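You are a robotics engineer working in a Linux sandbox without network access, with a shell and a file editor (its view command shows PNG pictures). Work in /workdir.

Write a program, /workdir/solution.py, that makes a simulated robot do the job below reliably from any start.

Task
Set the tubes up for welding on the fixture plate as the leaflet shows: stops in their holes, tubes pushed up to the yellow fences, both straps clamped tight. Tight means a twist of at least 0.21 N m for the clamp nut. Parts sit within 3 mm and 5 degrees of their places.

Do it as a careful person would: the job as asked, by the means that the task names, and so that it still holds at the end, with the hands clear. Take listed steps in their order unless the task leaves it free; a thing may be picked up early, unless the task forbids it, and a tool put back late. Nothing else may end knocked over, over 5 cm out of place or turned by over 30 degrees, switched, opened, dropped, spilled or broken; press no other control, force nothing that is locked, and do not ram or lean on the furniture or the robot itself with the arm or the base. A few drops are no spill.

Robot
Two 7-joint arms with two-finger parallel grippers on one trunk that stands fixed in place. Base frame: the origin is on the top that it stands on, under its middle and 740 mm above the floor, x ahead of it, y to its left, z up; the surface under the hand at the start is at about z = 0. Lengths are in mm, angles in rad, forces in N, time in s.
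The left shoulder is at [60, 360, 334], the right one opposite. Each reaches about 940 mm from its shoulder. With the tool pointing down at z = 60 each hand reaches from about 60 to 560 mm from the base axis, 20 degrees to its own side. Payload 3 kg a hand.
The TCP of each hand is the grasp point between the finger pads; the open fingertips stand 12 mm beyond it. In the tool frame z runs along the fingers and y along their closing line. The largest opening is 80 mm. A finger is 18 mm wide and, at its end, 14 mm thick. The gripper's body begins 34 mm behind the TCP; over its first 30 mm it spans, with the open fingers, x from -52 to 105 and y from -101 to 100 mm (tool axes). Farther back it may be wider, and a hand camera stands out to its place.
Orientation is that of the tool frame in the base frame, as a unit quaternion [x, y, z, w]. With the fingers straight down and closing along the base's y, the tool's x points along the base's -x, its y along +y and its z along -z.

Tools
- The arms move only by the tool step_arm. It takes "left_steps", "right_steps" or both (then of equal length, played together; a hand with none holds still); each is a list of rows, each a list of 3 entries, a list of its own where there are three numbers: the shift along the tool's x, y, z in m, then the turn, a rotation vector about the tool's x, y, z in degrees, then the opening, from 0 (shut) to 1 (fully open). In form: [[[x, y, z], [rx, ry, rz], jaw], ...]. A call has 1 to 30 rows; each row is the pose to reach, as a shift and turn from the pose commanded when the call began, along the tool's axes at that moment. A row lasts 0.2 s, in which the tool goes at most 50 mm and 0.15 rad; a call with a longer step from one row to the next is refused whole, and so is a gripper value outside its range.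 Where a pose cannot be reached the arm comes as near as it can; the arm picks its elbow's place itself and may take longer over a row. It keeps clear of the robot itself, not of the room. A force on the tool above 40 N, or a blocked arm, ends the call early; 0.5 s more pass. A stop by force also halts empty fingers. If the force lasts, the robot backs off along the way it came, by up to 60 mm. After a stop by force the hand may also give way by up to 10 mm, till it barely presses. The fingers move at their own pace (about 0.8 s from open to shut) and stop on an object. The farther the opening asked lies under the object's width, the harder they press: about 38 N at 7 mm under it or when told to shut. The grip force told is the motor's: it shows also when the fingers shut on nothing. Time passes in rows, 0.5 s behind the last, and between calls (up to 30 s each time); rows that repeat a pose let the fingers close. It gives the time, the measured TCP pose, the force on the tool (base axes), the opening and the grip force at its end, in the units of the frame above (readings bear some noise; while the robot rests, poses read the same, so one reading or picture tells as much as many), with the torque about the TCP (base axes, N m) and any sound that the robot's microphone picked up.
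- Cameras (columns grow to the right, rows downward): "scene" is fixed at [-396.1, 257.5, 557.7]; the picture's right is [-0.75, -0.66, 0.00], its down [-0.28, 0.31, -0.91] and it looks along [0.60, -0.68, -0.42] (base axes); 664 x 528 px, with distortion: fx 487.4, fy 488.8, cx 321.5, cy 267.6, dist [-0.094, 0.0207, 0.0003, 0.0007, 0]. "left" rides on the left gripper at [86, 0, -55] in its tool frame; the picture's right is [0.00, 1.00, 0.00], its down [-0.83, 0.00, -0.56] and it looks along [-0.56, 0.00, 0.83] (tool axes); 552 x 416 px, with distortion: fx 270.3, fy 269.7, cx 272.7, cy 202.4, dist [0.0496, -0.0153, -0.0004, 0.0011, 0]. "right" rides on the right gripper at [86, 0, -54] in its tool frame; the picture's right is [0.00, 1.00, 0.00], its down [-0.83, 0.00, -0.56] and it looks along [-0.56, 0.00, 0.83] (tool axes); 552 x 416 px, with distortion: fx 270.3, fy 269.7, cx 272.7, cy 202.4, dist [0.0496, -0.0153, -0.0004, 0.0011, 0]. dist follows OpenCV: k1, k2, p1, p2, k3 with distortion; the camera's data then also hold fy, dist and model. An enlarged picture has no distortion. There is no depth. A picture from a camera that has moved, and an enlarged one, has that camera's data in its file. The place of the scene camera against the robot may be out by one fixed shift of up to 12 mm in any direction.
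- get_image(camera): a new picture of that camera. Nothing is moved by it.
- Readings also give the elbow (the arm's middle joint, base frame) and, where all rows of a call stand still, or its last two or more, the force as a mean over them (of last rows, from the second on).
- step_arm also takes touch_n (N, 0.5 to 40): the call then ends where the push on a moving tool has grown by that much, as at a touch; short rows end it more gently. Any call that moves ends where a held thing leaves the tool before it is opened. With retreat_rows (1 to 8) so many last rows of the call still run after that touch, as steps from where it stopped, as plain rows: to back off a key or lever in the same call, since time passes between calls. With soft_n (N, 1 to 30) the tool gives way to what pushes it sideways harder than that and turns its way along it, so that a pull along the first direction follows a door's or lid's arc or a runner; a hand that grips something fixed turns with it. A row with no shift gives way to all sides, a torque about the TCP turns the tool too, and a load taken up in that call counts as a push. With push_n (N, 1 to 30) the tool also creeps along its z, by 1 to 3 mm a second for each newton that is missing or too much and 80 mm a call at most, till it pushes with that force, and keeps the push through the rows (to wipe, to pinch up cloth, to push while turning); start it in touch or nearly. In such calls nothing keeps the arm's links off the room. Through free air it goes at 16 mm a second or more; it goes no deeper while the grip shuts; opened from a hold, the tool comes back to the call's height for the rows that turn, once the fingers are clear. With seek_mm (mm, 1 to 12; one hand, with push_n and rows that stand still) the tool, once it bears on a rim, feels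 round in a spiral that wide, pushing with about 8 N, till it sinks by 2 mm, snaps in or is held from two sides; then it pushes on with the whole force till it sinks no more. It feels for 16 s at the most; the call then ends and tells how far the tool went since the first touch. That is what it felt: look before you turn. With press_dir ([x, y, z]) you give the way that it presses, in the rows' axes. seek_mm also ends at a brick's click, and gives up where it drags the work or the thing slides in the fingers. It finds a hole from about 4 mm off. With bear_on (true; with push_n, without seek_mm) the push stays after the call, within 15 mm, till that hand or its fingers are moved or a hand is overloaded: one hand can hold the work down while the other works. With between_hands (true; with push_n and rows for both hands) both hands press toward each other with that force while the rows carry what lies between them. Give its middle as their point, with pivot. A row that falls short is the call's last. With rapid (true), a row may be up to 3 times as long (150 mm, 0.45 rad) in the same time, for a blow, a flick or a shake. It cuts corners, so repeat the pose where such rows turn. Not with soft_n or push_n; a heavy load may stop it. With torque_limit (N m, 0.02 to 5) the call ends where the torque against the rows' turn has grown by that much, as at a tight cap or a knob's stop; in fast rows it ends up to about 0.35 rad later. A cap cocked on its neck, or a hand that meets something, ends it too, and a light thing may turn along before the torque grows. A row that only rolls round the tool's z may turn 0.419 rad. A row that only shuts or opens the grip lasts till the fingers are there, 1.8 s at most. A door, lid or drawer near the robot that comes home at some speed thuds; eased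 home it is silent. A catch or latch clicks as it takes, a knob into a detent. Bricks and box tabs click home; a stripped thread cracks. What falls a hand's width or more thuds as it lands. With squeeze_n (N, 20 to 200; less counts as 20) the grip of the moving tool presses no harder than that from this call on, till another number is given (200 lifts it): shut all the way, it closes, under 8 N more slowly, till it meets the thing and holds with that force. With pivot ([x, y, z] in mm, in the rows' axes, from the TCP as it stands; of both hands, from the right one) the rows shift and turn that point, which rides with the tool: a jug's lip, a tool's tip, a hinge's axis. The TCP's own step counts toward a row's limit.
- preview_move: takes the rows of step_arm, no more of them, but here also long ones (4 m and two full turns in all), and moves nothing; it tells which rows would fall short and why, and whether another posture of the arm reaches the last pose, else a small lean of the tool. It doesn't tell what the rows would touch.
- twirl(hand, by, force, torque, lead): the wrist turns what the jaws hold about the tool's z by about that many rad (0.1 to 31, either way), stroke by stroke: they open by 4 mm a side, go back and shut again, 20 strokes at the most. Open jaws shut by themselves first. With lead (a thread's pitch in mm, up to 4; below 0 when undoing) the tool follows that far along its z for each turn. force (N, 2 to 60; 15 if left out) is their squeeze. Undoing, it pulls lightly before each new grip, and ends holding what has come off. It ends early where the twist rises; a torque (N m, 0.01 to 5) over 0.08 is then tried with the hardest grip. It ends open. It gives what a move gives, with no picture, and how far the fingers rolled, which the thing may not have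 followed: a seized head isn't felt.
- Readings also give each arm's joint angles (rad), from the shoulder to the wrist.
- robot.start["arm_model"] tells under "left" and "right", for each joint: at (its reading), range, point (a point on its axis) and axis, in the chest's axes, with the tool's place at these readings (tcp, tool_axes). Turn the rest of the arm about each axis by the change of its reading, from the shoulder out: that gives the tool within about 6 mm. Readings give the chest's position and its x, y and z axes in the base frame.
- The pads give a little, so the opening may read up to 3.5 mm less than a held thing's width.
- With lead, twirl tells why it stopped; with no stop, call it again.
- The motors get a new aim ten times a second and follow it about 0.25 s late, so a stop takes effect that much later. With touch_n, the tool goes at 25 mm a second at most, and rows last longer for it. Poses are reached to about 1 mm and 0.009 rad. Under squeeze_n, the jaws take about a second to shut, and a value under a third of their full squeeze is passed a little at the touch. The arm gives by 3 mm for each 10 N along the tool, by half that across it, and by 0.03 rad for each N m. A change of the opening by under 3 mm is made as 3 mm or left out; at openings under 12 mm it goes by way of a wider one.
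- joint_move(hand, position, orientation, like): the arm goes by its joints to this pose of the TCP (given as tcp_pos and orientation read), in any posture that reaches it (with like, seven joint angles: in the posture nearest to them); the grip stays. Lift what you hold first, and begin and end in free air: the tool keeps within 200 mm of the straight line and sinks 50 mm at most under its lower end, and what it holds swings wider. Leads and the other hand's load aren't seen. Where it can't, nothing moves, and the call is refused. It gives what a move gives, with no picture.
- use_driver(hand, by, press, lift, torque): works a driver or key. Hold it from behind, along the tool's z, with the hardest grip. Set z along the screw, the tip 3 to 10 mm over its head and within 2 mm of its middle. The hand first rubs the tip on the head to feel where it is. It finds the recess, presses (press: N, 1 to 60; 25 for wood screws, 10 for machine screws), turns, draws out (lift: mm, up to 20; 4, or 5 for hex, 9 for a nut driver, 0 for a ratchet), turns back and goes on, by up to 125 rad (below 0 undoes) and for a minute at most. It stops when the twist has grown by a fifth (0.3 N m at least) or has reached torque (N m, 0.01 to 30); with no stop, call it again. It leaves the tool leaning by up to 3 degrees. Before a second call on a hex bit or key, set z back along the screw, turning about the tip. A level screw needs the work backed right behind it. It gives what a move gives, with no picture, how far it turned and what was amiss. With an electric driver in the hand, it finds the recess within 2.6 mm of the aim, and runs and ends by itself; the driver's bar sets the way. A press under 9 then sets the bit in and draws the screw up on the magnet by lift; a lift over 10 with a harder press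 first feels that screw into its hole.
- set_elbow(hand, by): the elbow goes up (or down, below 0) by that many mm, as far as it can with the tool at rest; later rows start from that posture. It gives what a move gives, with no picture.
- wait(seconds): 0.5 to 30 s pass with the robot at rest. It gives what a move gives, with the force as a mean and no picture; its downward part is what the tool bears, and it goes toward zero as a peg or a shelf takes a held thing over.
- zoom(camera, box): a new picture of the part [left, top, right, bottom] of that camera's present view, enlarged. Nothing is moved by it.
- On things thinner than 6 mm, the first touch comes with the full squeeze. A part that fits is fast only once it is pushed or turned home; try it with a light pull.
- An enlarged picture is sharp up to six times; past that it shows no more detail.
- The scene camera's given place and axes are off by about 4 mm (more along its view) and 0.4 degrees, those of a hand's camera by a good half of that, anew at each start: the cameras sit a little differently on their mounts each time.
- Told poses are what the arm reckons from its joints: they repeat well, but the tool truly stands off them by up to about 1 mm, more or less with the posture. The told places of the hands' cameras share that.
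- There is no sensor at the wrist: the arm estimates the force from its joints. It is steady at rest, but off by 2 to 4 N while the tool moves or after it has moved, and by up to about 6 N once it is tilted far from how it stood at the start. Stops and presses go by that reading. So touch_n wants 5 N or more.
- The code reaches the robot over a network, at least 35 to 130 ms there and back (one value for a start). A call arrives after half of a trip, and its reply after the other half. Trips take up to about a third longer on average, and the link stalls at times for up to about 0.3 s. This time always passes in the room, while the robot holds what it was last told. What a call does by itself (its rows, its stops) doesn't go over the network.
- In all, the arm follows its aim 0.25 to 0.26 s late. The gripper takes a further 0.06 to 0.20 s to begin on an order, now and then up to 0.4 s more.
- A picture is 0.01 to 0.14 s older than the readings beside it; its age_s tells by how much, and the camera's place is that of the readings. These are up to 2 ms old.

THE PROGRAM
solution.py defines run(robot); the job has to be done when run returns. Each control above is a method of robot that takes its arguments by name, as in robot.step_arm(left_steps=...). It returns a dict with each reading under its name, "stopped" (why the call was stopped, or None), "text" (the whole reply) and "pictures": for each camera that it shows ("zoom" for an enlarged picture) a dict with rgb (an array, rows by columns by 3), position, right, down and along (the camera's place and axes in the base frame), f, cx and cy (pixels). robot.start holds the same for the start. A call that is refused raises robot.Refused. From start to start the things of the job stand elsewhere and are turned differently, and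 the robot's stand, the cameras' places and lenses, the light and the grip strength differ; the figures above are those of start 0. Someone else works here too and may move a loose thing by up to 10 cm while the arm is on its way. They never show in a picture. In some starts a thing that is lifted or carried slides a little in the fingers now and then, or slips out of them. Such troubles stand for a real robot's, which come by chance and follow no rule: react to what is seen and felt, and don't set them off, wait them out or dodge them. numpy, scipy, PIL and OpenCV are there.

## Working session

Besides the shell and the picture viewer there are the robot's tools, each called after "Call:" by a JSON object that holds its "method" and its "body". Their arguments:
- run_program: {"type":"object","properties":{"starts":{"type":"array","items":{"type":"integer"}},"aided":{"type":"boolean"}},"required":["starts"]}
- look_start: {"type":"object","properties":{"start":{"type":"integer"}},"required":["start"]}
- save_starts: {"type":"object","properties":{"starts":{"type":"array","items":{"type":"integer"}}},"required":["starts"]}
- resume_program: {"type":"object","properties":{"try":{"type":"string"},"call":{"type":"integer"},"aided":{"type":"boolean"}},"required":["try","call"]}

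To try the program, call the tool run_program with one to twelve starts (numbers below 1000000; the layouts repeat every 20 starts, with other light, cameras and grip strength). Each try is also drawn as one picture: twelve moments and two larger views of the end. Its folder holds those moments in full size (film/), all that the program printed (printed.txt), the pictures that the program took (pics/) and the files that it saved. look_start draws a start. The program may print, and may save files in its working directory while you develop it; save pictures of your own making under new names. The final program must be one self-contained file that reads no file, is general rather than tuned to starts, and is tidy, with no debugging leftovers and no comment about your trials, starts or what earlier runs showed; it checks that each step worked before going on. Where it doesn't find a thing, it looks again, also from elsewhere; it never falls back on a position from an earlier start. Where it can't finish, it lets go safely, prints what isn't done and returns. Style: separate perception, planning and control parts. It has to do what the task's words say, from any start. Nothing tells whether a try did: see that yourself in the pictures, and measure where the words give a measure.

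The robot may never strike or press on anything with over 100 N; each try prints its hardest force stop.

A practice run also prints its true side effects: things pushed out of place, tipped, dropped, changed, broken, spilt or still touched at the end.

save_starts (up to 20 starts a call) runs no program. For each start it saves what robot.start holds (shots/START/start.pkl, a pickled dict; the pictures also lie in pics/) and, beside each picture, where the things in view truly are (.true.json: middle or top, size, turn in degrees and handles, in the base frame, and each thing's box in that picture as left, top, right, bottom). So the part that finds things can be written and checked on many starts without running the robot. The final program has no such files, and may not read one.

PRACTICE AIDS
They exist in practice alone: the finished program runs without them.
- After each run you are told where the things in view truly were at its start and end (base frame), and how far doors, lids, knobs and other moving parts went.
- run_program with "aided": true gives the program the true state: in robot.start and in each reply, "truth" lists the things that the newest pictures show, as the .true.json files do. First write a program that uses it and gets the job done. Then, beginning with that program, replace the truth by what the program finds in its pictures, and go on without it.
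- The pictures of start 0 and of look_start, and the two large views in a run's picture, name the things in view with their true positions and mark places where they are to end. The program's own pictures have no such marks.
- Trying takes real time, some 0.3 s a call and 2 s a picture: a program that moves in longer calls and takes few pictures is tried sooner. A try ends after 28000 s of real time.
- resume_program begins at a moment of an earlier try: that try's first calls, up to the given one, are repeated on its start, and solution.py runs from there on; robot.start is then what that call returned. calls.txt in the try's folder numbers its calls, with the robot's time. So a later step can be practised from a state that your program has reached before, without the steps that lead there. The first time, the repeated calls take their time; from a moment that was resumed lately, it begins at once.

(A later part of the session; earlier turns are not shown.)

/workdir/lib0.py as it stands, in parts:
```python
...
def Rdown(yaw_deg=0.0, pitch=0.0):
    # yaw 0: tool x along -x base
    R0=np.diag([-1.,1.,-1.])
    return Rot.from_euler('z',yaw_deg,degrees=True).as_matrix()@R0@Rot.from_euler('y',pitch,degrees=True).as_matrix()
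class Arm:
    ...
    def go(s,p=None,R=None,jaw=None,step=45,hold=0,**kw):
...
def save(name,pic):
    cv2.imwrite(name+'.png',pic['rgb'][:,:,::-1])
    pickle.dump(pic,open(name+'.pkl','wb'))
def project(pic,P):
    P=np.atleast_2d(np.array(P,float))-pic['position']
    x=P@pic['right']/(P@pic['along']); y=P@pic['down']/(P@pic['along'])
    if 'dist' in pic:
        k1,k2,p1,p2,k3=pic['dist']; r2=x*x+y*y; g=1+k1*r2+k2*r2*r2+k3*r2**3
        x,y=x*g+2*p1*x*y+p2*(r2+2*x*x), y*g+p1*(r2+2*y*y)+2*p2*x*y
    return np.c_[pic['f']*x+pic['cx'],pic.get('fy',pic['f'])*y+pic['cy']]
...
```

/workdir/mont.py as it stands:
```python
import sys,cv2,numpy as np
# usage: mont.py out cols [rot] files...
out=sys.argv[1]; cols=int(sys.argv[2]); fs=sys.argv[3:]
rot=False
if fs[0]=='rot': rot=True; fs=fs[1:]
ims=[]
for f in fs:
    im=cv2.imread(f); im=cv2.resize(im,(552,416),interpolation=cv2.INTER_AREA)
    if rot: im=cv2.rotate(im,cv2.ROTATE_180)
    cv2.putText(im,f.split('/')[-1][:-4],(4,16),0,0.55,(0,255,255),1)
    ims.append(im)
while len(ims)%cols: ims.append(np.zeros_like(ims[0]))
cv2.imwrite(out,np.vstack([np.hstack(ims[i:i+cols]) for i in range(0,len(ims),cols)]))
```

View /workdir/v/t.png

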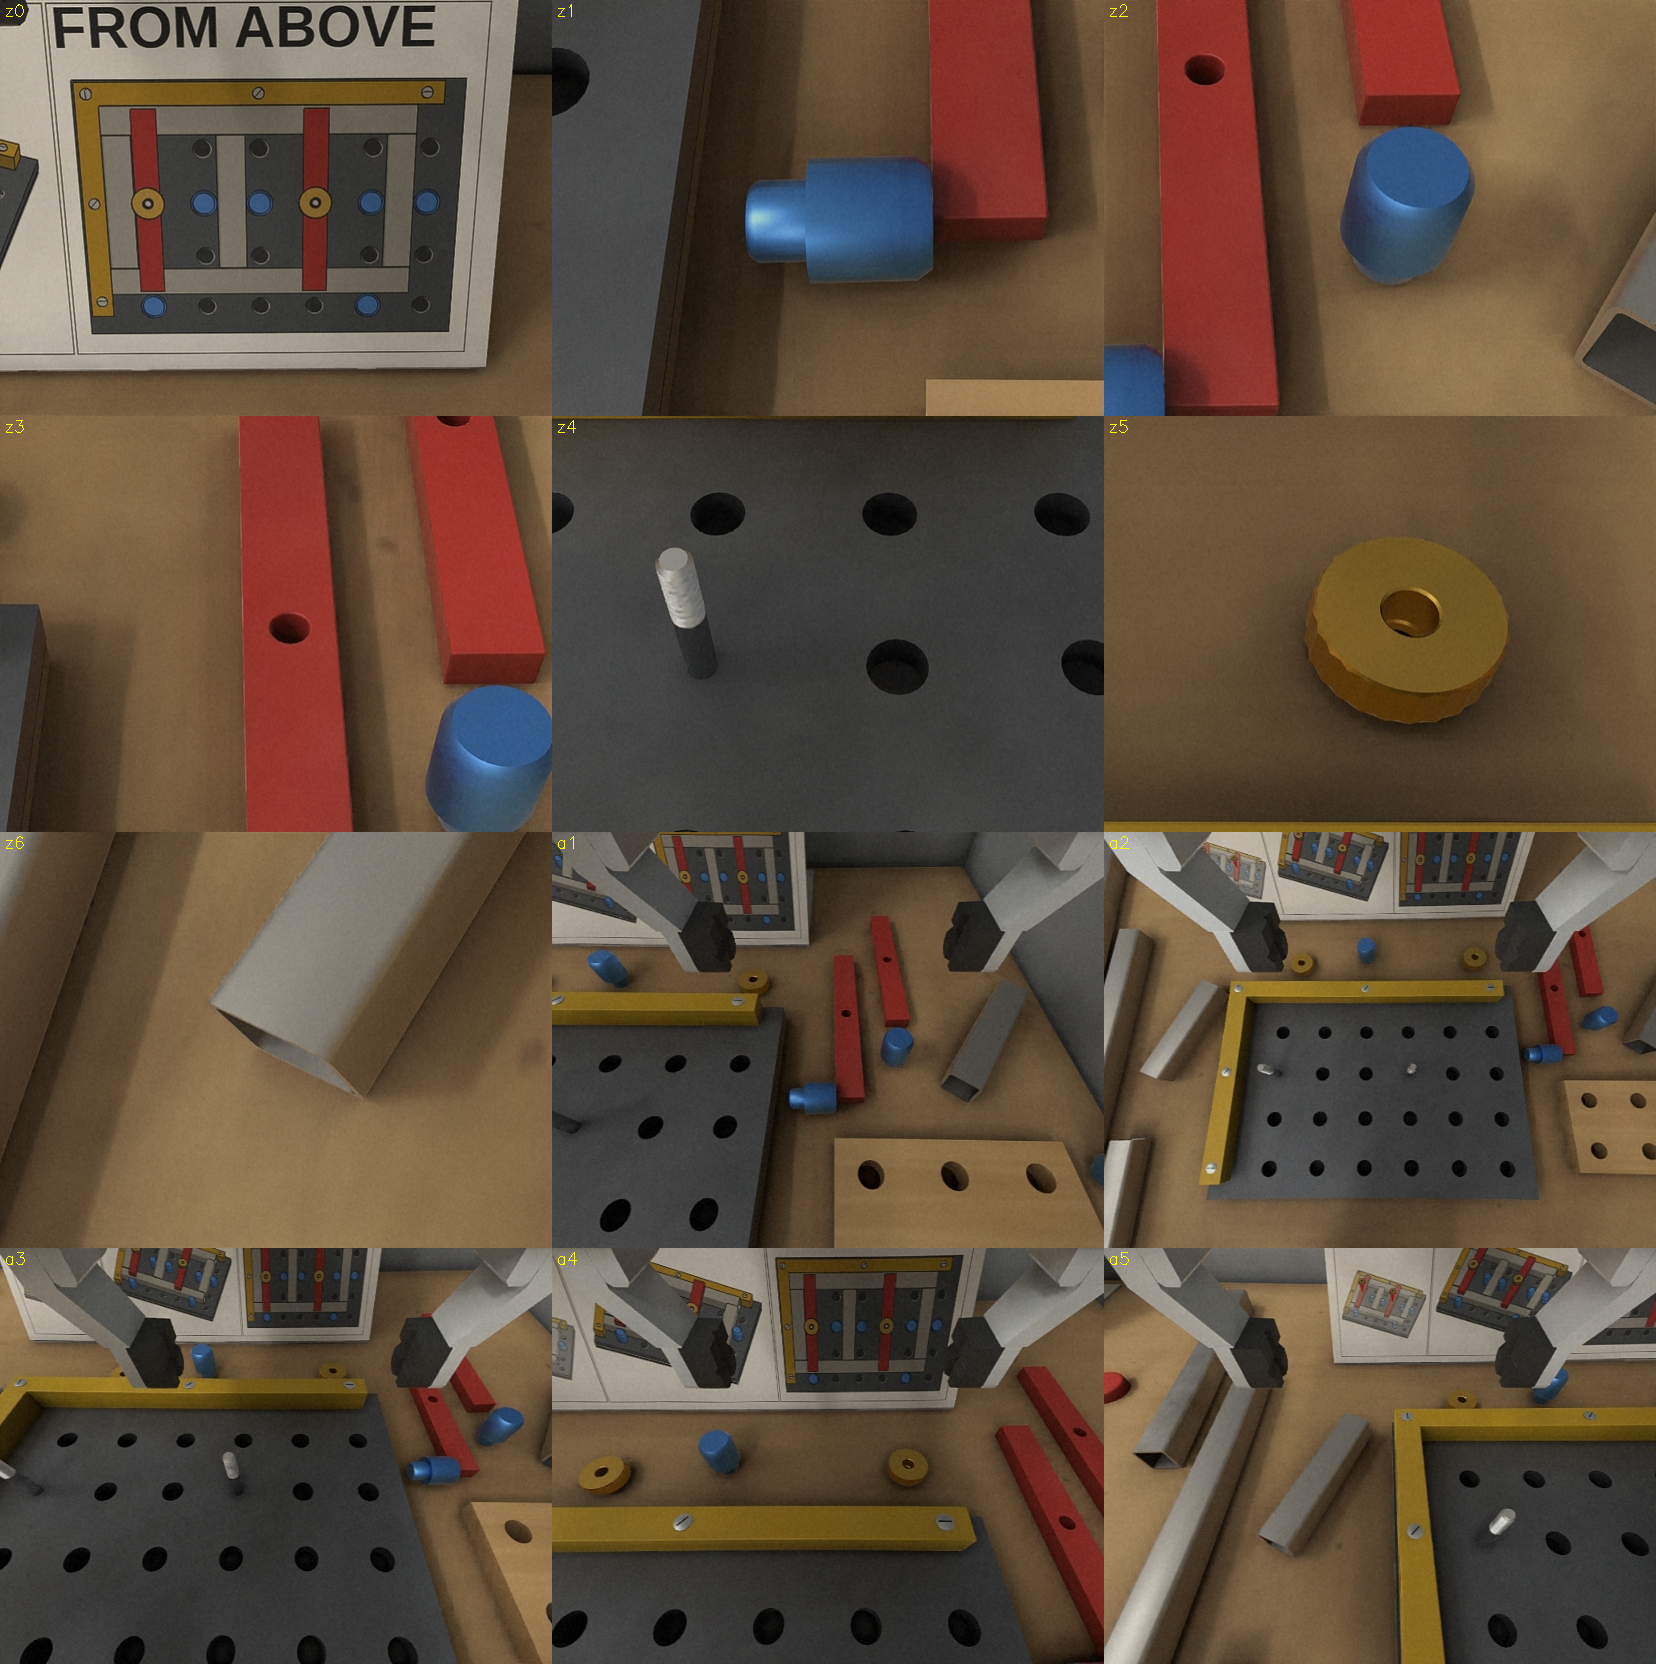

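```bash
cd /workdir; cat lib0.py > solution.py; cat >> solution.py <<'E'
def zs(robot,pic,P,k,name):
    u,v=project(pic,P)[0]; W,H=664,528; w=W/k/2; h=H/k/2
    u=np.clip(u,w,W-w); v=np.clip(v,h,H-h)
    d=robot.zoom(camera='scene',box=[float(u-w),float(v-h),float(u+w),float(v+h)]); p=d['pictures']['zoom']; 
    return p
def run(robot):
    A=Arm(robot,'left')
    pic=robot.start['pictures']['scene']
    P=np.array([330,-60,300.])
    v=P+[0,0,100]-pic['position']; v/=np.linalg.norm(v)
    z=np.array([0,0,-1.]); z-=v*(z@v); z/=np.linalg.norm(z)
    h=np.cross(v,z)
    Rs=[np.c_[-v,np.cross(z,-v),z], np.c_[h,np.cross(z,h),z], np.c_[-h,np.cross(z,-h),z]]
    for i,R in enumerate(Rs):
        if i==2: A.go(P,Rs[0])
        d=A.go(P,R,jaw=1.0,hold=2); d=A.go(P,R,hold=2); print(d['text'])
        for nm,Q,k in [('w',P-z*130,2.2),('f',P-z*25,6)]:
            p=zs(robot,pic,Q,k,''); p['tcp']=A.p; p['R']=A.R; p['q']=A.q; save('%s%d'%(nm,i),p)
        if i==0:
            A.go(jaw=0.3,hold=4)
            p=zs(robot,pic,P-z*25,6,''); p['tcp']=A.p; p['R']=A.R; p['q']=A.q; save('g0',p)
E
cat > /tmp/ov.py <<'E'
import sys,pickle,cv2,numpy as np
sys.path.insert(0,'/workdir')
from lib0 import project
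R=sys.argv[1]; ims=[]
for n in ['w0','w1','w2','f0','f1','g0']:
    p=pickle.load(open(f'{R}/{n}.pkl','rb')); im=p['rgb'][:,:,::-1].copy()
    im=cv2.resize(im,(664,528))
    ax=1 if n[1]=='0' else 0
    st=50 if n[0]=='w' else 10
    rng=range(-150,151,st) if n[0]=='w' else range(-110,111,st)
    zr=range(-300,51,st) if n[0]=='w' else range(-110,31,st)
    for a in rng:
        for z in zr:
            q=np.zeros(3); q[ax]=a; q[2]=z
            u,v=project(p,p['tcp']+p['R']@q)[0]
            cv2.circle(im,(int(u),int(v)),2 if (a%50 or z%50) else 3,(0,0,255) if a==0 or z==0 else (0,200,0),-1)
            if z==0 and a%50==0: cv2.putText(im,str(a),(int(u),int(v)+15),0,0.4,(0,255,255))
            if a==0 and z%50==0: cv2.putText(im,str(z),(int(u)+4,int(v)),0,0.4,(255,0,0))
    ims.append(im)
cv2.imwrite('/workdir/v/t.png',np.vstack([np.hstack(ims[:3]),np.hstack(ims[3:])]))
E
```

```text
(no output)
```

Call:
{"method": "run_program", "body": {"starts": [16]}}

```text
start 16: the program ran to its end; ended at 18 s after 15 calls; force stops 0; side effects: none; picture: runs/005_start16/film.png
truly, at the start (base frame, mm): long tube middle [300.0, 104.0, 13.0], turned 3.0 degrees; long tube middle [347.0, 46.0, 13.0], turned 1.0 degrees; short tube middle [115.0, -78.0, 13.0], turned -17.0 degrees; short tube middle [466.0, -88.0, 13.0], turned 97.0 degrees; short tube middle [453.0, -613.0, 13.0], turned 180.0 degrees; round stop middle [466.0, -360.0, 17.0], turned -94.0 degrees; round stop middle [338.0, -457.0, 17.0], turned -57.0 degrees; round stop middle [399.0, -658.0, 17.0], turned -145.0 degrees; round stop middle [179.0, -527.0, 17.0], turned 76.0 degrees; clamp strap middle [419.0, -511.0, 6.0], turned -93.0 degrees; clamp strap middle [414.0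, -569.0, 6.0], turned -89.0 degrees; clamp nut middle [496.0, -422.0, 6.0], turned -22.0 degrees; clamp nut middle [473.0, -272.0, 6.0], turned -20.0 degrees; welding leaflet middle [644.0, -237.0, 133.0], turned -91.0 degrees; stop block middle [260.0, -565.0, 9.0], turned -90.0 degrees; rubber glide middle [486.0, 194.0, 6.0], turned -90.0 degrees
truly, at the end (base frame, mm): short tube middle [115.0, -78.0, 13.0], turned -17.0 degrees; short tube middle [466.0, -88.0, 13.0], turned 97.0 degrees; short tube middle [453.0, -613.0, 13.0], turned 180.0 degrees; round stop middle [466.0, -360.0, 17.0], turned -94.0 degrees; round stop middle [338.0, -457.0, 17.0], turned -57.0 degrees; round stop middle [399.0, -658.0, 17.0], turned -145.0 degrees; round stop middle [179.0, -527.0, 17.0], turned 76.0 degrees; clamp strap middle [419.0, -511.0, 6.0], turned -93.0 degrees; clamp strap middle [414.0, -569.0, 6.0], turned -89.0 degrees; clamp nut middle [496.0, -422.0, 6.0], turned -22.0 degrees; clamp nut middle [473.0, -272.0, 6.0], turned -20.0 degrees; stop block middle [260.0, -565.0, 9.0], turned -90.0 degrees; foot block middle [295.0, 230.0, 11.0], turned -90.0 degrees; welding leaflet middle [644.0, -237.0, 133.0], turned -91.0 degrees; rubber glide middle [486.0, 194.0, 6.0], turned -90.0 degrees; knurled foot middle [331.0, 266.0, 24.0], turned -90.0 degrees
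41]
left_contact_force: [2.2, -0.2, 2.1]
left_mean force: [2.11, -0.18, 2.09]
left_torque: [-0.11, 0.09, 0.07]
left_gripper_width: 80.0
left_finger_force: 0.1
left_joint angles: [0.698, 0.534, 0.333, 1.466, -0.003, 2.091, 0.199]
left_elbow: [217.1, 193.1, 566.0]
right_tcp_pos: [434.0, -512.9, 324.9]
right_orientation: [0.0, 1.0, 0.0, 0.0]
right_contact_force: [-0.1, 0.2, 0.1]
right_mean force: [-0.06, 0.16, 0.01]
right_torque: [-0.02, 0.0, -0.01]
right_gripper_width: 80.0
right_finger_force: 0.1
right_joint angles: [-0.391, -0.429, 0.002, 2.532, 0.002, 1.038, -0.389]
right_elbow: [8.0, -337.9, 656.0]
left joints allow a turn about the tool's z of: [4.887, -2.094]
chest position: [-0.0, -0.1, 334.0]
chest axes: [[1.0, 0.0, 0.0], [0.0, 1.0, 0.0], [0.0, 0.0, 1.0]]
clock: 10.7
left_tcp_pos: [329.9, -60.2, 299.9]
left_orientation: [0.839, 0.308, -0.153, -0.422]
left_contact_force: [2.0, 0.8, -0.9]
left_mean force: [1.99, 0.79, -0.87]
left_torque: [0.01, 0.19, 0.05]
left_gripper_width: 79.8
left_finger_force: 0.0
left_joint angles: [0.468, 0.599, 0.644, 1.466, -0.101, 2.096, -1.251]
left_elbow: [245.0, 211.0, 557.8]
right_tcp_pos: [434.0, -512.9, 324.9]
right_orientation: [0.0, 1.0, 0.0, 0.0]
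right_contact_force: [-0.1, 0.1, -0.1]
right_mean force: [-0.1, 0.12, 0.02]
right_torque: [-0.01, -0.01, -0.01]
right_gripper_width: 80.0
right_finger_force: 0.1
right_joint angles: [-0.391, -0.429, 0.002, 2.532, 0.002, 1.038, -0.389]
right_elbow: [8.0, -337.9, 656.0]
left joints allow a turn about the tool's z of: [3.316, -3.665]
chest position: [-0.0, -0.1, 334.0]
chest axes: [[1.0, 0.0, 0.0], [0.0, 1.0, 0.0], [0.0, 0.0, 1.0]]
clock: 18.2
left_tcp_pos: [330.4, -59.6, 299.7]
left_orientation: [-0.307, 0.837, 0.424, -0.156]
left_contact_force: [1.3, -0.4, 2.4]
left_mean force: [1.2, -0.57, 2.38]
left_torque: [-0.27, 0.08, 0.11]
left_gripper_width: 79.8
left_finger_force: 0.2
left_joint angles: [0.915, 0.515, 0.058, 1.463, 0.072, 2.098, 1.686]
left_elbow: [195.1, 176.9, 569.0]
right_tcp_pos: [434.0, -512.9, 324.9]
right_orientation: [0.0, 1.0, 0.0, 0.0]
right_contact_force: [-0.1, 0.2, 0.0]
right_mean force: [-0.1, 0.21, 0.0]
right_torque: [-0.04, -0.01, 0.0]
right_gripper_width: 80.0
right_finger_force: 0.0
right_joint angles: [-0.391, -0.429, 0.002, 2.532, 0.002, 1.038, -0.389]
right_elbow: [8.0, -337.9, 656.0]
left joints allow a turn about the tool's z of: [6.283, -0.524]
chest position: [-0.0, -0.1, 334.0]
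chest axes: [[1.0, 0.0, 0.0], [0.0, 1.0, 0.0], [0.0, 0.0, 1.0]]
```

```bash
cd /workdir; python3 /tmp/ov.py runs/005_start16
```

```text
(no output)
```

View /workdir/v/t.png

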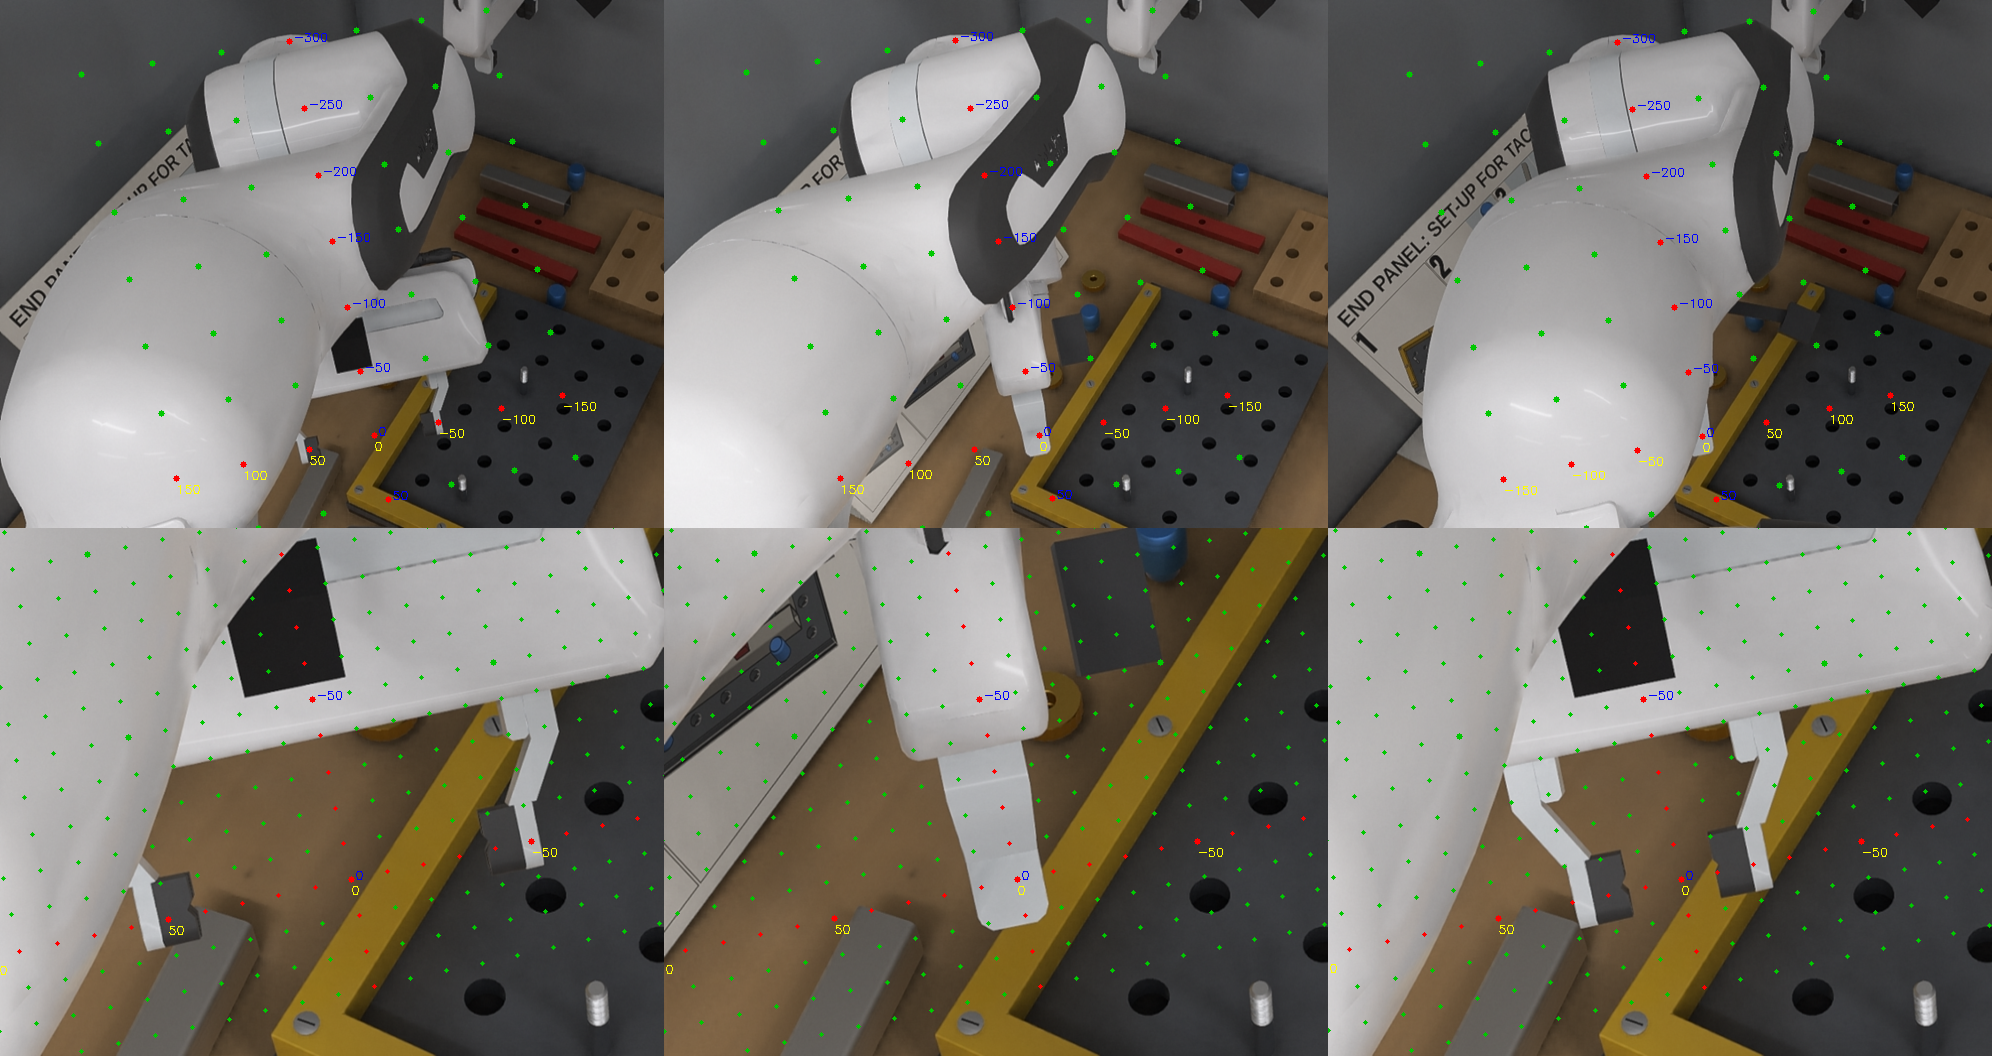

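```bash
cd /workdir; sed -i "s/A=Arm(robot,'left')/A=Arm(robot,'right')/; s/P=np.array(\[330,-60,300.\])/P=np.array([30,-740,290.])/; s/print(d\['text'\])/print(A.q,A.p)/; s/P-z\*130,2.2/P-z*140,3.0/" solution.py; sed -i "s/P-z\*25,6/P-z*45,6/" solution.py
```

```text
(no output)
```

Call:
{"method": "run_program", "body": {"starts": [0]}}

```text
start 0: the program ran to its end; ended at 19 s after 15 calls; force stops 0; side effects: none; picture: runs/006_start0/film.png
truly, at the start (base frame, mm): long tube middle [454.0, -92.0, 13.0], turned 9.0 degrees; long tube middle [318.0, -186.0, 13.0], turned 1.0 degrees; short tube middle [191.0, -261.0, 13.0], turned -8.0 degrees; short tube middle [404.0, -257.0, 13.0], turned -177.0 degrees; short tube middle [515.0, -806.0, 13.0], turned 179.0 degrees; round stop middle [87.0, -527.0, 17.0], turned -150.0 degrees; round stop middle [168.0, -803.0, 17.0], turned -122.0 degrees; round stop middle [37.0, -731.0, 17.0], turned -91.0 degrees; round stop middle [163.0, -556.0, 17.0], turned -136.0 degrees; round stop middle [93.0, -780.0, 17.0], turned 41.0 degrees; round stop middle [68.0, -592.0, 17.0], turned -51.0 degrees; clamp strap middle [458.0, -704.0, 6.0], turned -85.0 degrees; clamp strap middle [415.0, -752.0, 6.0], turned -92.0 degrees; clamp nut middle [491.0, -436.0, 6.0], turned -119.0 degrees; clamp nut middle [472.0, -543.0, 6.0], turned 152.0 degrees; stop block middle [260.0, -765.0, 9.0], turned -90.0 degrees
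truly, at the end (base frame, mm): long tube middle [454.0, -92.0, 13.0], turned 9.0 degrees; long tube middle [318.0, -186.0, 13.0], turned 1.0 degrees; short tube middle [191.0, -261.0, 13.0], turned -8.0 degrees; short tube middle [404.0, -257.0, 13.0], turned -177.0 degrees; short tube middle [515.0, -806.0, 13.0], turned 179.0 degrees; round stop middle [87.0, -527.0, 17.0], turned -150.0 degrees; round stop middle [168.0, -803.0, 17.0], turned -122.0 degrees; round stop middle [37.0, -731.0, 17.0], turned -91.0 degrees; round stop middle [163.0, -556.0, 17.0], turned -136.0 degrees; round stop middle [93.0, -780.0, 17.0], turned 41.0 degrees; round stop middle [68.0, -592.0, 17.0], turned -51.0 degrees; clamp strap middle [458.0, -704.0, 6.0], turned -85.0 degrees; clamp strap middle [415.0, -752.0, 6.0], turned -92.0 degrees; clamp nut middle [491.0, -436.0, 6.0], turned -119.0 degrees; clamp nut middle [472.0, -543.0, 6.0], turned 152.0 degrees; rubber glide middle [486.0, -6.0, 6.0], turned -90.0 degrees
[-1.724 -0.384  0.099  2.56  -0.035  1.094 -0.45 ] [  29.6 -740.4  290.6]
[-1.969 -0.4    0.337  2.555  0.061  1.105  1.037] [  30.2 -739.9  290.1]
[-1.496 -0.377 -0.119  2.552 -0.124  1.115 -1.943] [  29.8 -740.   289.6]
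```

```bash
cd /workdir; python3 /tmp/ov.py $(ls -d runs/* | tail -1)
```

```text
(no output)
```

View /workdir/v/t.png

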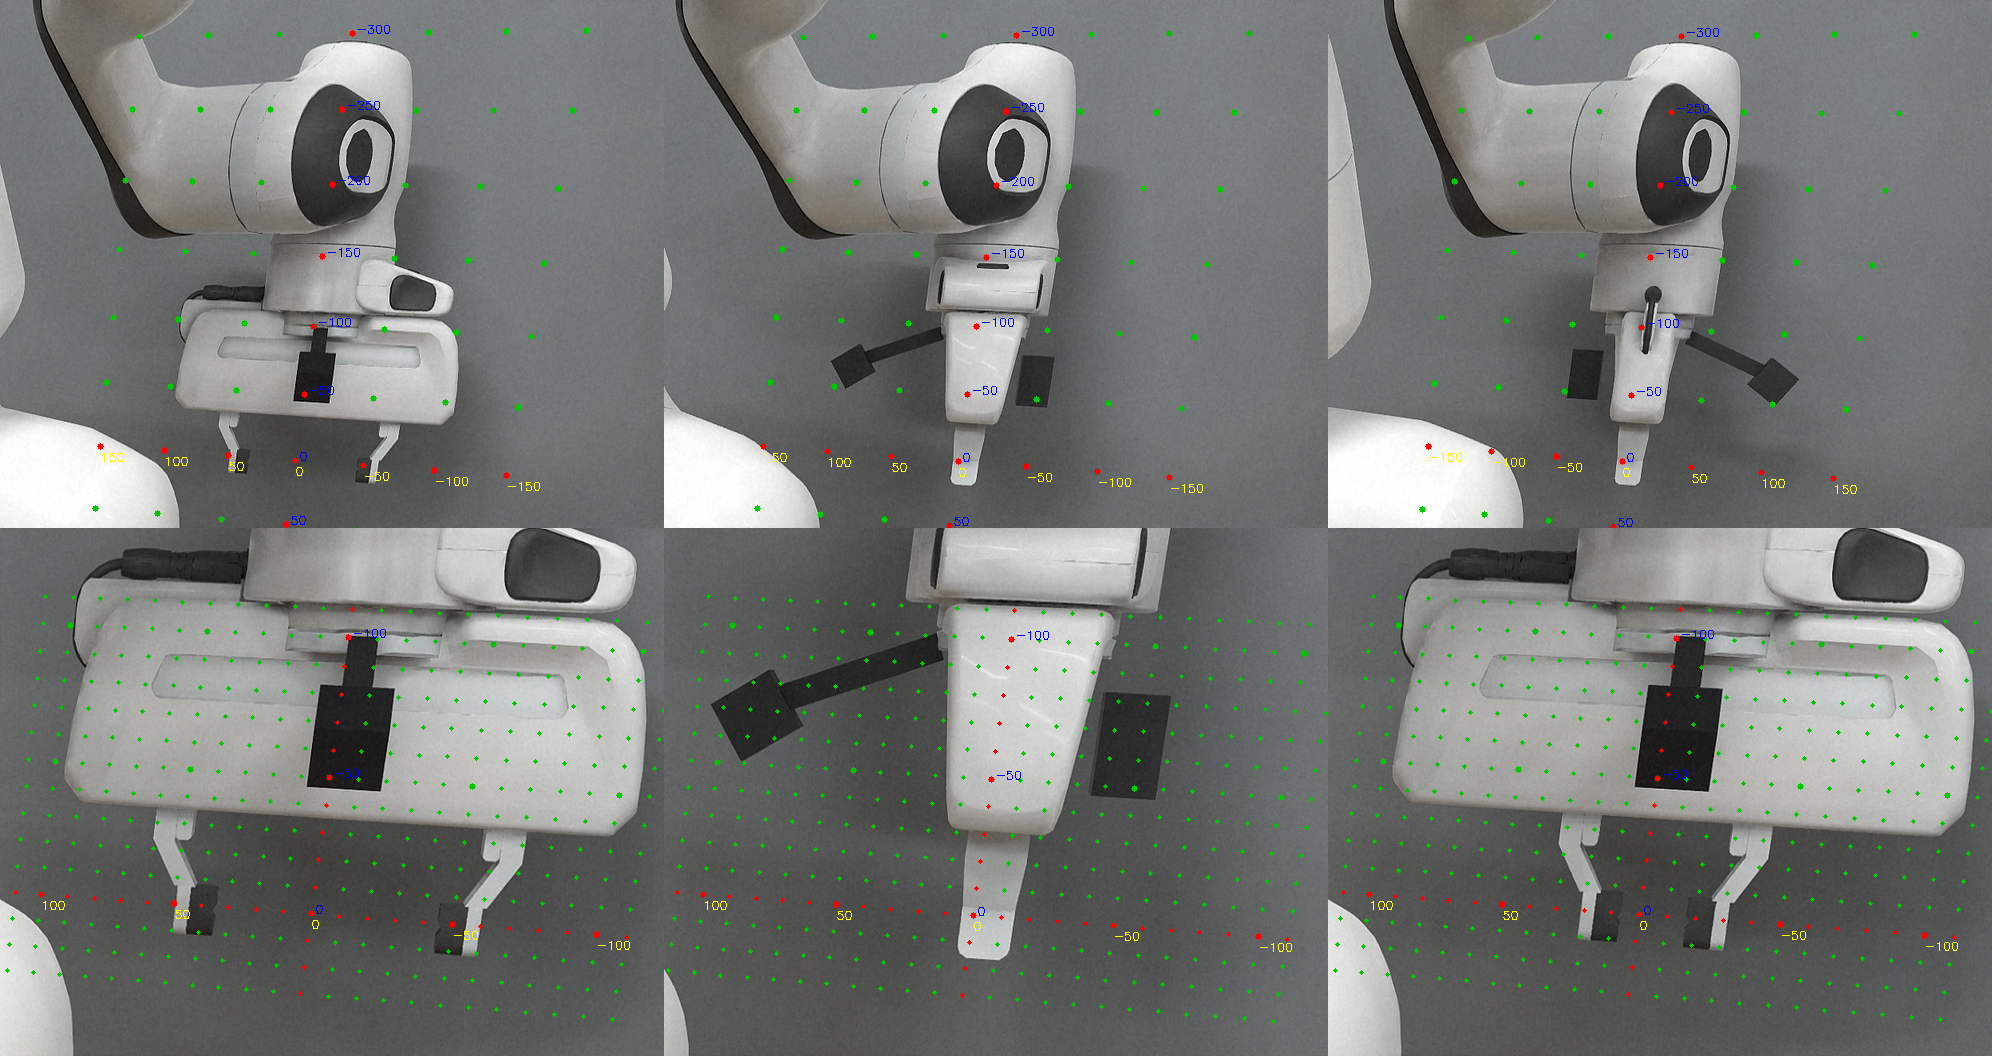

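```bash
cd /workdir
cat > /tmp/pl.py <<'E'
import pickle,cv2,numpy as np,sys
sys.path.insert(0,'/workdir')
from lib0 import project
def rays(pic,uv):
    uv=np.array(uv,float).reshape(-1,1,2)
    K=np.array([[pic['f'],0,pic['cx']],[0,pic.get('fy',pic['f']),pic['cy']],[0,0,1]])
    n=cv2.undistortPoints(uv,K,np.array(pic.get('dist',np.zeros(5)),float)).reshape(-1,2)
    return n[:,:1]*pic['right']+n[:,1:]*pic['down']+pic['along']
def onz(pic,uv,z):
    r=rays(pic,uv); return pic['position']+r*((z-pic['position'][2])/r[:,2])[:,None]
def ortho(pic,z,x0,x1,y0,y1,s):
    X,Y=np.meshgrid(np.arange(x1,x0,-s),np.arange(y1,y0,-s),indexing='ij')
    uv=project(pic,np.c_[X.ravel(),Y.ravel(),np.full(X.size,z)]).astype(np.float32).reshape(*X.shape,2)
    return cv2.remap(pic['rgb'][:,:,::-1].copy(),uv[...,0],uv[...,1],cv2.INTER_CUBIC)
if __name__=='__main__':
  for n in ['a2','a3','a1']:
    p=pickle.load(open(f'runs/004_start1/{n}.pkl','rb'))
    g=cv2.GaussianBlur(p['rgb'].mean(2).astype(np.float32),(0,0),0.7)
    bg=cv2.medianBlur(g.astype(np.uint8),41).astype(np.float32)
    m=(g<0.65*bg).astype(np.uint8)
    k,l,st,c=cv2.connectedComponentsWithStats(m)
    pts=[c[i] for i in range(1,k) if 60<st[i,4]<900 and st[i,4]>0.62*st[i,2]*st[i,3] and 0.6<st[i,2]/st[i,3]<1.7]
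    for z in (20,):
        P=onz(p,pts,z); print(n,z,p['position']); print(np.round(P[:,:2],1).tolist())
  p=pickle.load(open(f'runs/004_start1/a2.pkl','rb'))
  cv2.imwrite('v/t.png',np.hstack([ortho(p,20,150,500,-600,-150,0.5),ortho(p,40,150,500,-600,-150,0.5)]))
E
python3 /tmp/pl.py
```

```text
a2 20 [ 267.7 -390.   332.2]
[[212.1, -518.9], [212.3, -468.9], [212.3, -418.5], [212.5, -318.3], [212.5, -268.6], [212.4, -368.7], [231.3, -667.4], [231.2, -616.0], [262.1, -519.1], [262.6, -268.6], [262.5, -468.7], [262.5, -418.5], [262.6, -368.6], [262.6, -318.4], [283.0, -668.1], [283.1, -616.0], [312.4, -519.1], [312.4, -468.9], [312.5, -368.8], [312.5, -318.7], [362.6, -468.7], [362.7, -418.8], [362.4, -368.6], [362.4, -318.9], [362.6, -268.9], [362.6, -519.1], [553.2, -539.3]]
a3 20 [ 215.4 -449.6  206.1]
[[214.8, -518.0], [214.8, -468.0], [214.6, -417.4], [214.9, -367.4], [215.1, -317.8], [263.0, -318.0], [262.7, -518.0], [262.8, -468.0], [262.9, -417.9], [263.0, -367.9], [282.6, -614.7], [312.7, -518.3], [312.9, -468.2], [312.9, -368.2], [312.9, -318.2], [314.4, -418.8], [362.7, -518.4], [362.8, -468.2], [362.7, -418.3], [362.7, -368.2], [362.8, -318.5], [362.9, -268.8]]
a1 20 [ 254.7 -591.7  206.5]
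[[262.8, -518.3], [262.9, -468.5], [282.8, -719.1], [283.0, -667.6], [283.2, -616.1], [312.7, -518.5], [312.8, -468.7], [362.7, -518.7], [362.6, -468.8], [362.7, -419.1], [412.9, -528.8]]
```

View /workdir/v/t.png

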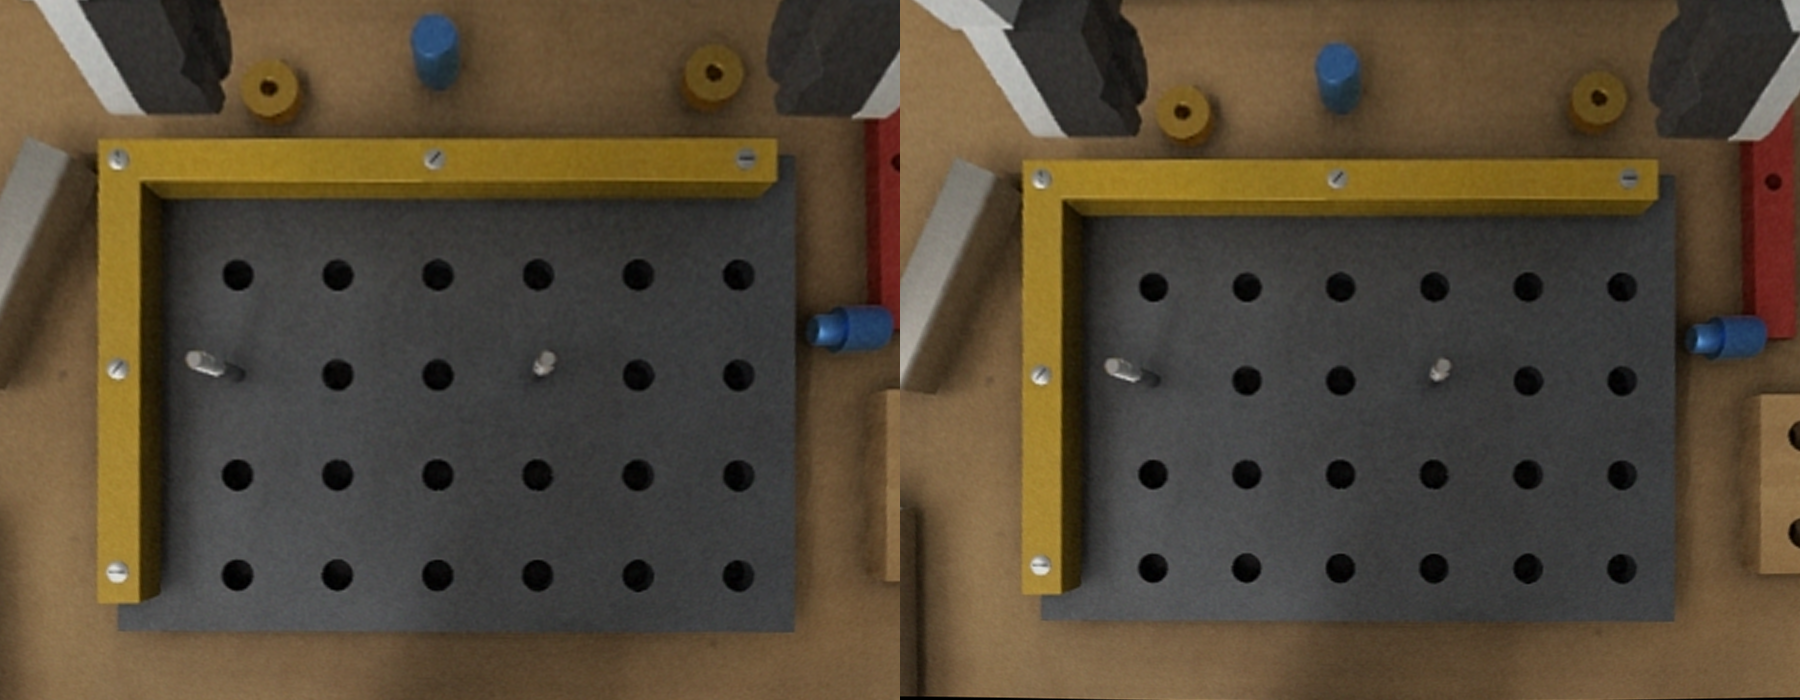

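```bash
cd /workdir
cat > /tmp/kin.py <<'E'
import pickle,numpy as np
from scipy.spatial.transform import Rotation as Rot
np.set_printoptions(precision=3,suppress=True,linewidth=150)
for s in (0,1,7):
  d=pickle.load(open(f'/workdir/shots/{s}/start.pkl','rb'))
  for h in ('right','left'):
    m=d['arm_model'][h]
    P=np.array(m['point']);A=np.array(m['axis']);A/=np.linalg.norm(A,axis=1)[:,None];t=np.array(m['tcp']);T=np.array(m['tool_axes']).T
    for i in range(6,-1,-1):
        R=Rot.from_rotvec(-A[i]*m['at'][i]).as_matrix()
        P[i+1:]=(P[i+1:]-P[i])@R.T+P[i];A[i+1:]=A[i+1:]@R.T;t=R@(t-P[i])+P[i];T=R@T
    print(s,h,d['chest position']); 
    if s<1: print(np.c_[P,A]);print(T)
    print(t)
E
python3 /tmp/kin.py
```

```text
0 right [0.1, 0.2, 333.9]
[[  60.    -360.       0.       0.       0.       1.   ]
 [  60.    -360.       0.       0.       1.       0.   ]
 [  59.99  -359.968  316.016    0.       0.       1.   ]
 [ 142.569 -359.993  316.041   -0.       1.      -0.   ]
 [  60.115 -359.975  700.049   -0.       0.       1.   ]
 [  60.115 -359.975  700.049    0.       1.      -0.   ]
 [ -27.824 -359.957  807.031    0.       0.       1.   ]]
[[ 1.  0.  0.]
 [-0.  1.  0.]
 [-0. -0.  1.]]
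[ -27.781 -359.965  907.031]
0 left [0.1, 0.2, 333.9]
[[ 60.    360.      0.      0.      0.     -1.   ]
 [ 60.    360.      0.     -0.      1.      0.   ]
 [ 60.01  359.966 316.003  -0.      0.     -1.   ]
 [142.41  359.998 316.037   0.      1.      0.   ]
 [ 59.942 359.917 700.107  -0.      0.     -1.   ]
 [ 59.942 359.917 700.107   0.      1.      0.   ]
 [-28.097 360.007 807.098   0.      0.     -1.   ]]
[[ 1.  0. -0.]
 [-0.  1. -0.]
 [ 0.  0.  1.]]
[-28.039 359.993 907.098]
1 right [0.2, -0.1, 334.0]
[ -27.983 -359.959  907.003]
1 left [0.2, -0.1, 334.0]
[-27.963 360.063 906.911]
7 right [0.1, -0.1, 334.1]
[ -28.146 -359.907  907.049]
7 left [0.1, -0.1, 334.1]
[-28.066 360.038 906.906]
```

```bash
cd /workdir; cat >> lib0.py <<'E'
SH=np.array([60,-360,334.])
LO=np.array([-2.86234,-1.72788,-2.86234,0.10472,-2.86234,-0.57596,-3.64774]); HI=np.array([2.86234,1.72788,2.86234,3.03687,2.86234,3.12414,2.07694])
def rz(a): c,s=np.cos(a),np.sin(a); return np.array([[c,-s,0],[s,c,0],[0,0,1]])
def ry(a): c,s=np.cos(a),np.sin(a); return np.array([[c,0,s],[0,1,0],[-s,0,c]])
def fk(q):
    R3=rz(q[0])@ry(q[1])@rz(q[2]); E=SH+R3@[82.5,0,316]
    R4=R3@ry(q[3]); W=E+R4@[-82.5,0,384]; R6=R4@rz(q[4])@ry(q[5])
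    return W+R6@[-88,0,207], R6@rz(q[6]), E, W
def ik(p,R,q7):
    R6=R@rz(-q7); W=p-R6@[-88,0,207]-SH; d=np.linalg.norm(W)
    l1=np.hypot(82.5,316); l2=np.hypot(82.5,384); c=(d*d-l1*l1-l2*l2)/(2*l1*l2)
    if abs(c)>1: return []
    q4=np.arccos(c)+np.arctan2(82.5,316)+np.arctan2(82.5,384)
    w4=ry(-q4)@[82.5,0,316]+[-82.5,0,384]; w6=R6.T@W
    h=np.hypot(w6[0],w6[2]); out=[]
    if abs(w4[2])>h: return []
    for sg in (1,-1):
        q6=np.arctan2(-w6[0],w6[2])+sg*np.arccos(w4[2]/h); q6=(q6+1.5)%(2*np.pi)-1.5
        w5=ry(q6)@w6; q5=-np.arctan2(w5[1]*np.sign(w4[0]),w5[0]*np.sign(w4[0]))
        R3=R6@ry(-q6)@rz(-q5)@ry(-q4)
        for s2 in (1,-1):
            q=np.array([np.arctan2(s2*R3[1,2],s2*R3[0,2]),s2*np.arccos(np.clip(R3[2,2],-1,1)),np.arctan2(s2*R3[2,1],-s2*R3[2,0]),q4,q5,q6,q7])
            if np.all(q>LO+.03) and np.all(q<HI-.03): out.append(q)
    return out
def rows_to(A,p,R,jaw=1.0,n=10):
    dp=A.R.T@(np.array(p)-A.p); rv=Rot.from_matrix(A.R.T@R).as_rotvec()
    return [[list(dp*(i+1)/n/1000),list(np.degrees(rv)*(i+1)/n),jaw] for i in range(n)]
E
python3 - <<'E'
import sys; sys.path.insert(0,'/workdir')
from lib0 import *
np.set_printoptions(precision=2,suppress=True,linewidth=150)
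for P,yaw in [((212.5,-368.6,40),180),((212.5,-368.6,140),180),((106,-461,25),115)]:
    print(P,yaw)
    for q7 in np.arange(-3.6,2.1,0.3):
        for q in ik(np.array(P,float),Rdown(yaw),q7):
            p,R,E,W=fk(q); print(q,np.abs(p-P).max().round(3),E,W)
E
cat lib0.py > solution.py; cat >> solution.py <<'E'
def run(robot):
    np.set_printoptions(precision=2,suppress=True,linewidth=150)
    A=Arm(robot,'right')
    A.go([250,-650,250],Rdown(45)); A.go([360,-420,200],Rdown(170)); print(A.q)
    for P,yaw in [((212.5,-368.6,40),180),((212.5,-368.6,40),90),((262.5,-368.6,40),180),((312.5,-368.6,40),180),((312.5,-368.6,40),90)]:
        d=robot.preview_move(right_steps=rows_to(A,P,Rdown(yaw))); print(P,yaw,d['text'])
    print({k:v for k,v in d.items() if k!='text'})
    d=A.go([212.5,-368.6,120],Rdown(180),step=20); print(d['text'])
    d=robot.get_image(camera='scene')
E
```

```text
(212.5, -368.6, 40) 180
[-0.59  0.16  0.13  3.   -2.41  0.03 -1.2 ] 0.0 [ 175.02 -424.79  632.72] [ 244.39 -450.62  247.  ]
[-0.34  0.18 -0.02  2.96 -2.6  -0.01 -0.9 ] 0.0 [ 188.48 -406.92  630.57] [ 267.2  -437.53  247.  ]
[-0.2   0.19 -0.05  2.93 -2.79 -0.03 -0.6 ] 0.0 [ 196.81 -392.15  628.81] [ 285.13 -418.29  247.  ]
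[ 0.13  0.19  0.05  2.94  2.72 -0.02  0.6 ] 0.0 [ 197.52 -337.84  629.4 ] [ 285.13 -318.91  247.  ]
[ 0.3   0.17 -0.02  2.98  2.53  0.01  0.9 ] 0.0 [ 189.34 -321.17  631.37] [ 267.2  -299.67  247.  ]
(212.5, -368.6, 140) 180
[ 2.34  0.31 -2.58  2.97 -2.77 -0.46 -0.6 ] 0.0 [  69.77 -307.45  656.19] [ 285.13 -418.29  347.  ]
[-0.8  -0.31  0.56  2.97 -2.77 -0.46 -0.6 ] 0.0 [  69.77 -307.45  656.19] [ 285.13 -418.29  347.  ]
[-2.34  0.34  2.5   2.99  2.69 -0.48  0.6 ] 0.0 [  64.56 -426.07  653.81] [ 285.13 -318.91  347.  ]
[ 0.8  -0.34 -0.64  2.99  2.69 -0.48  0.6 ] 0.0 [  64.56 -426.07  653.81] [ 285.13 -318.91  347.  ]
(106, -461, 25) 115
```

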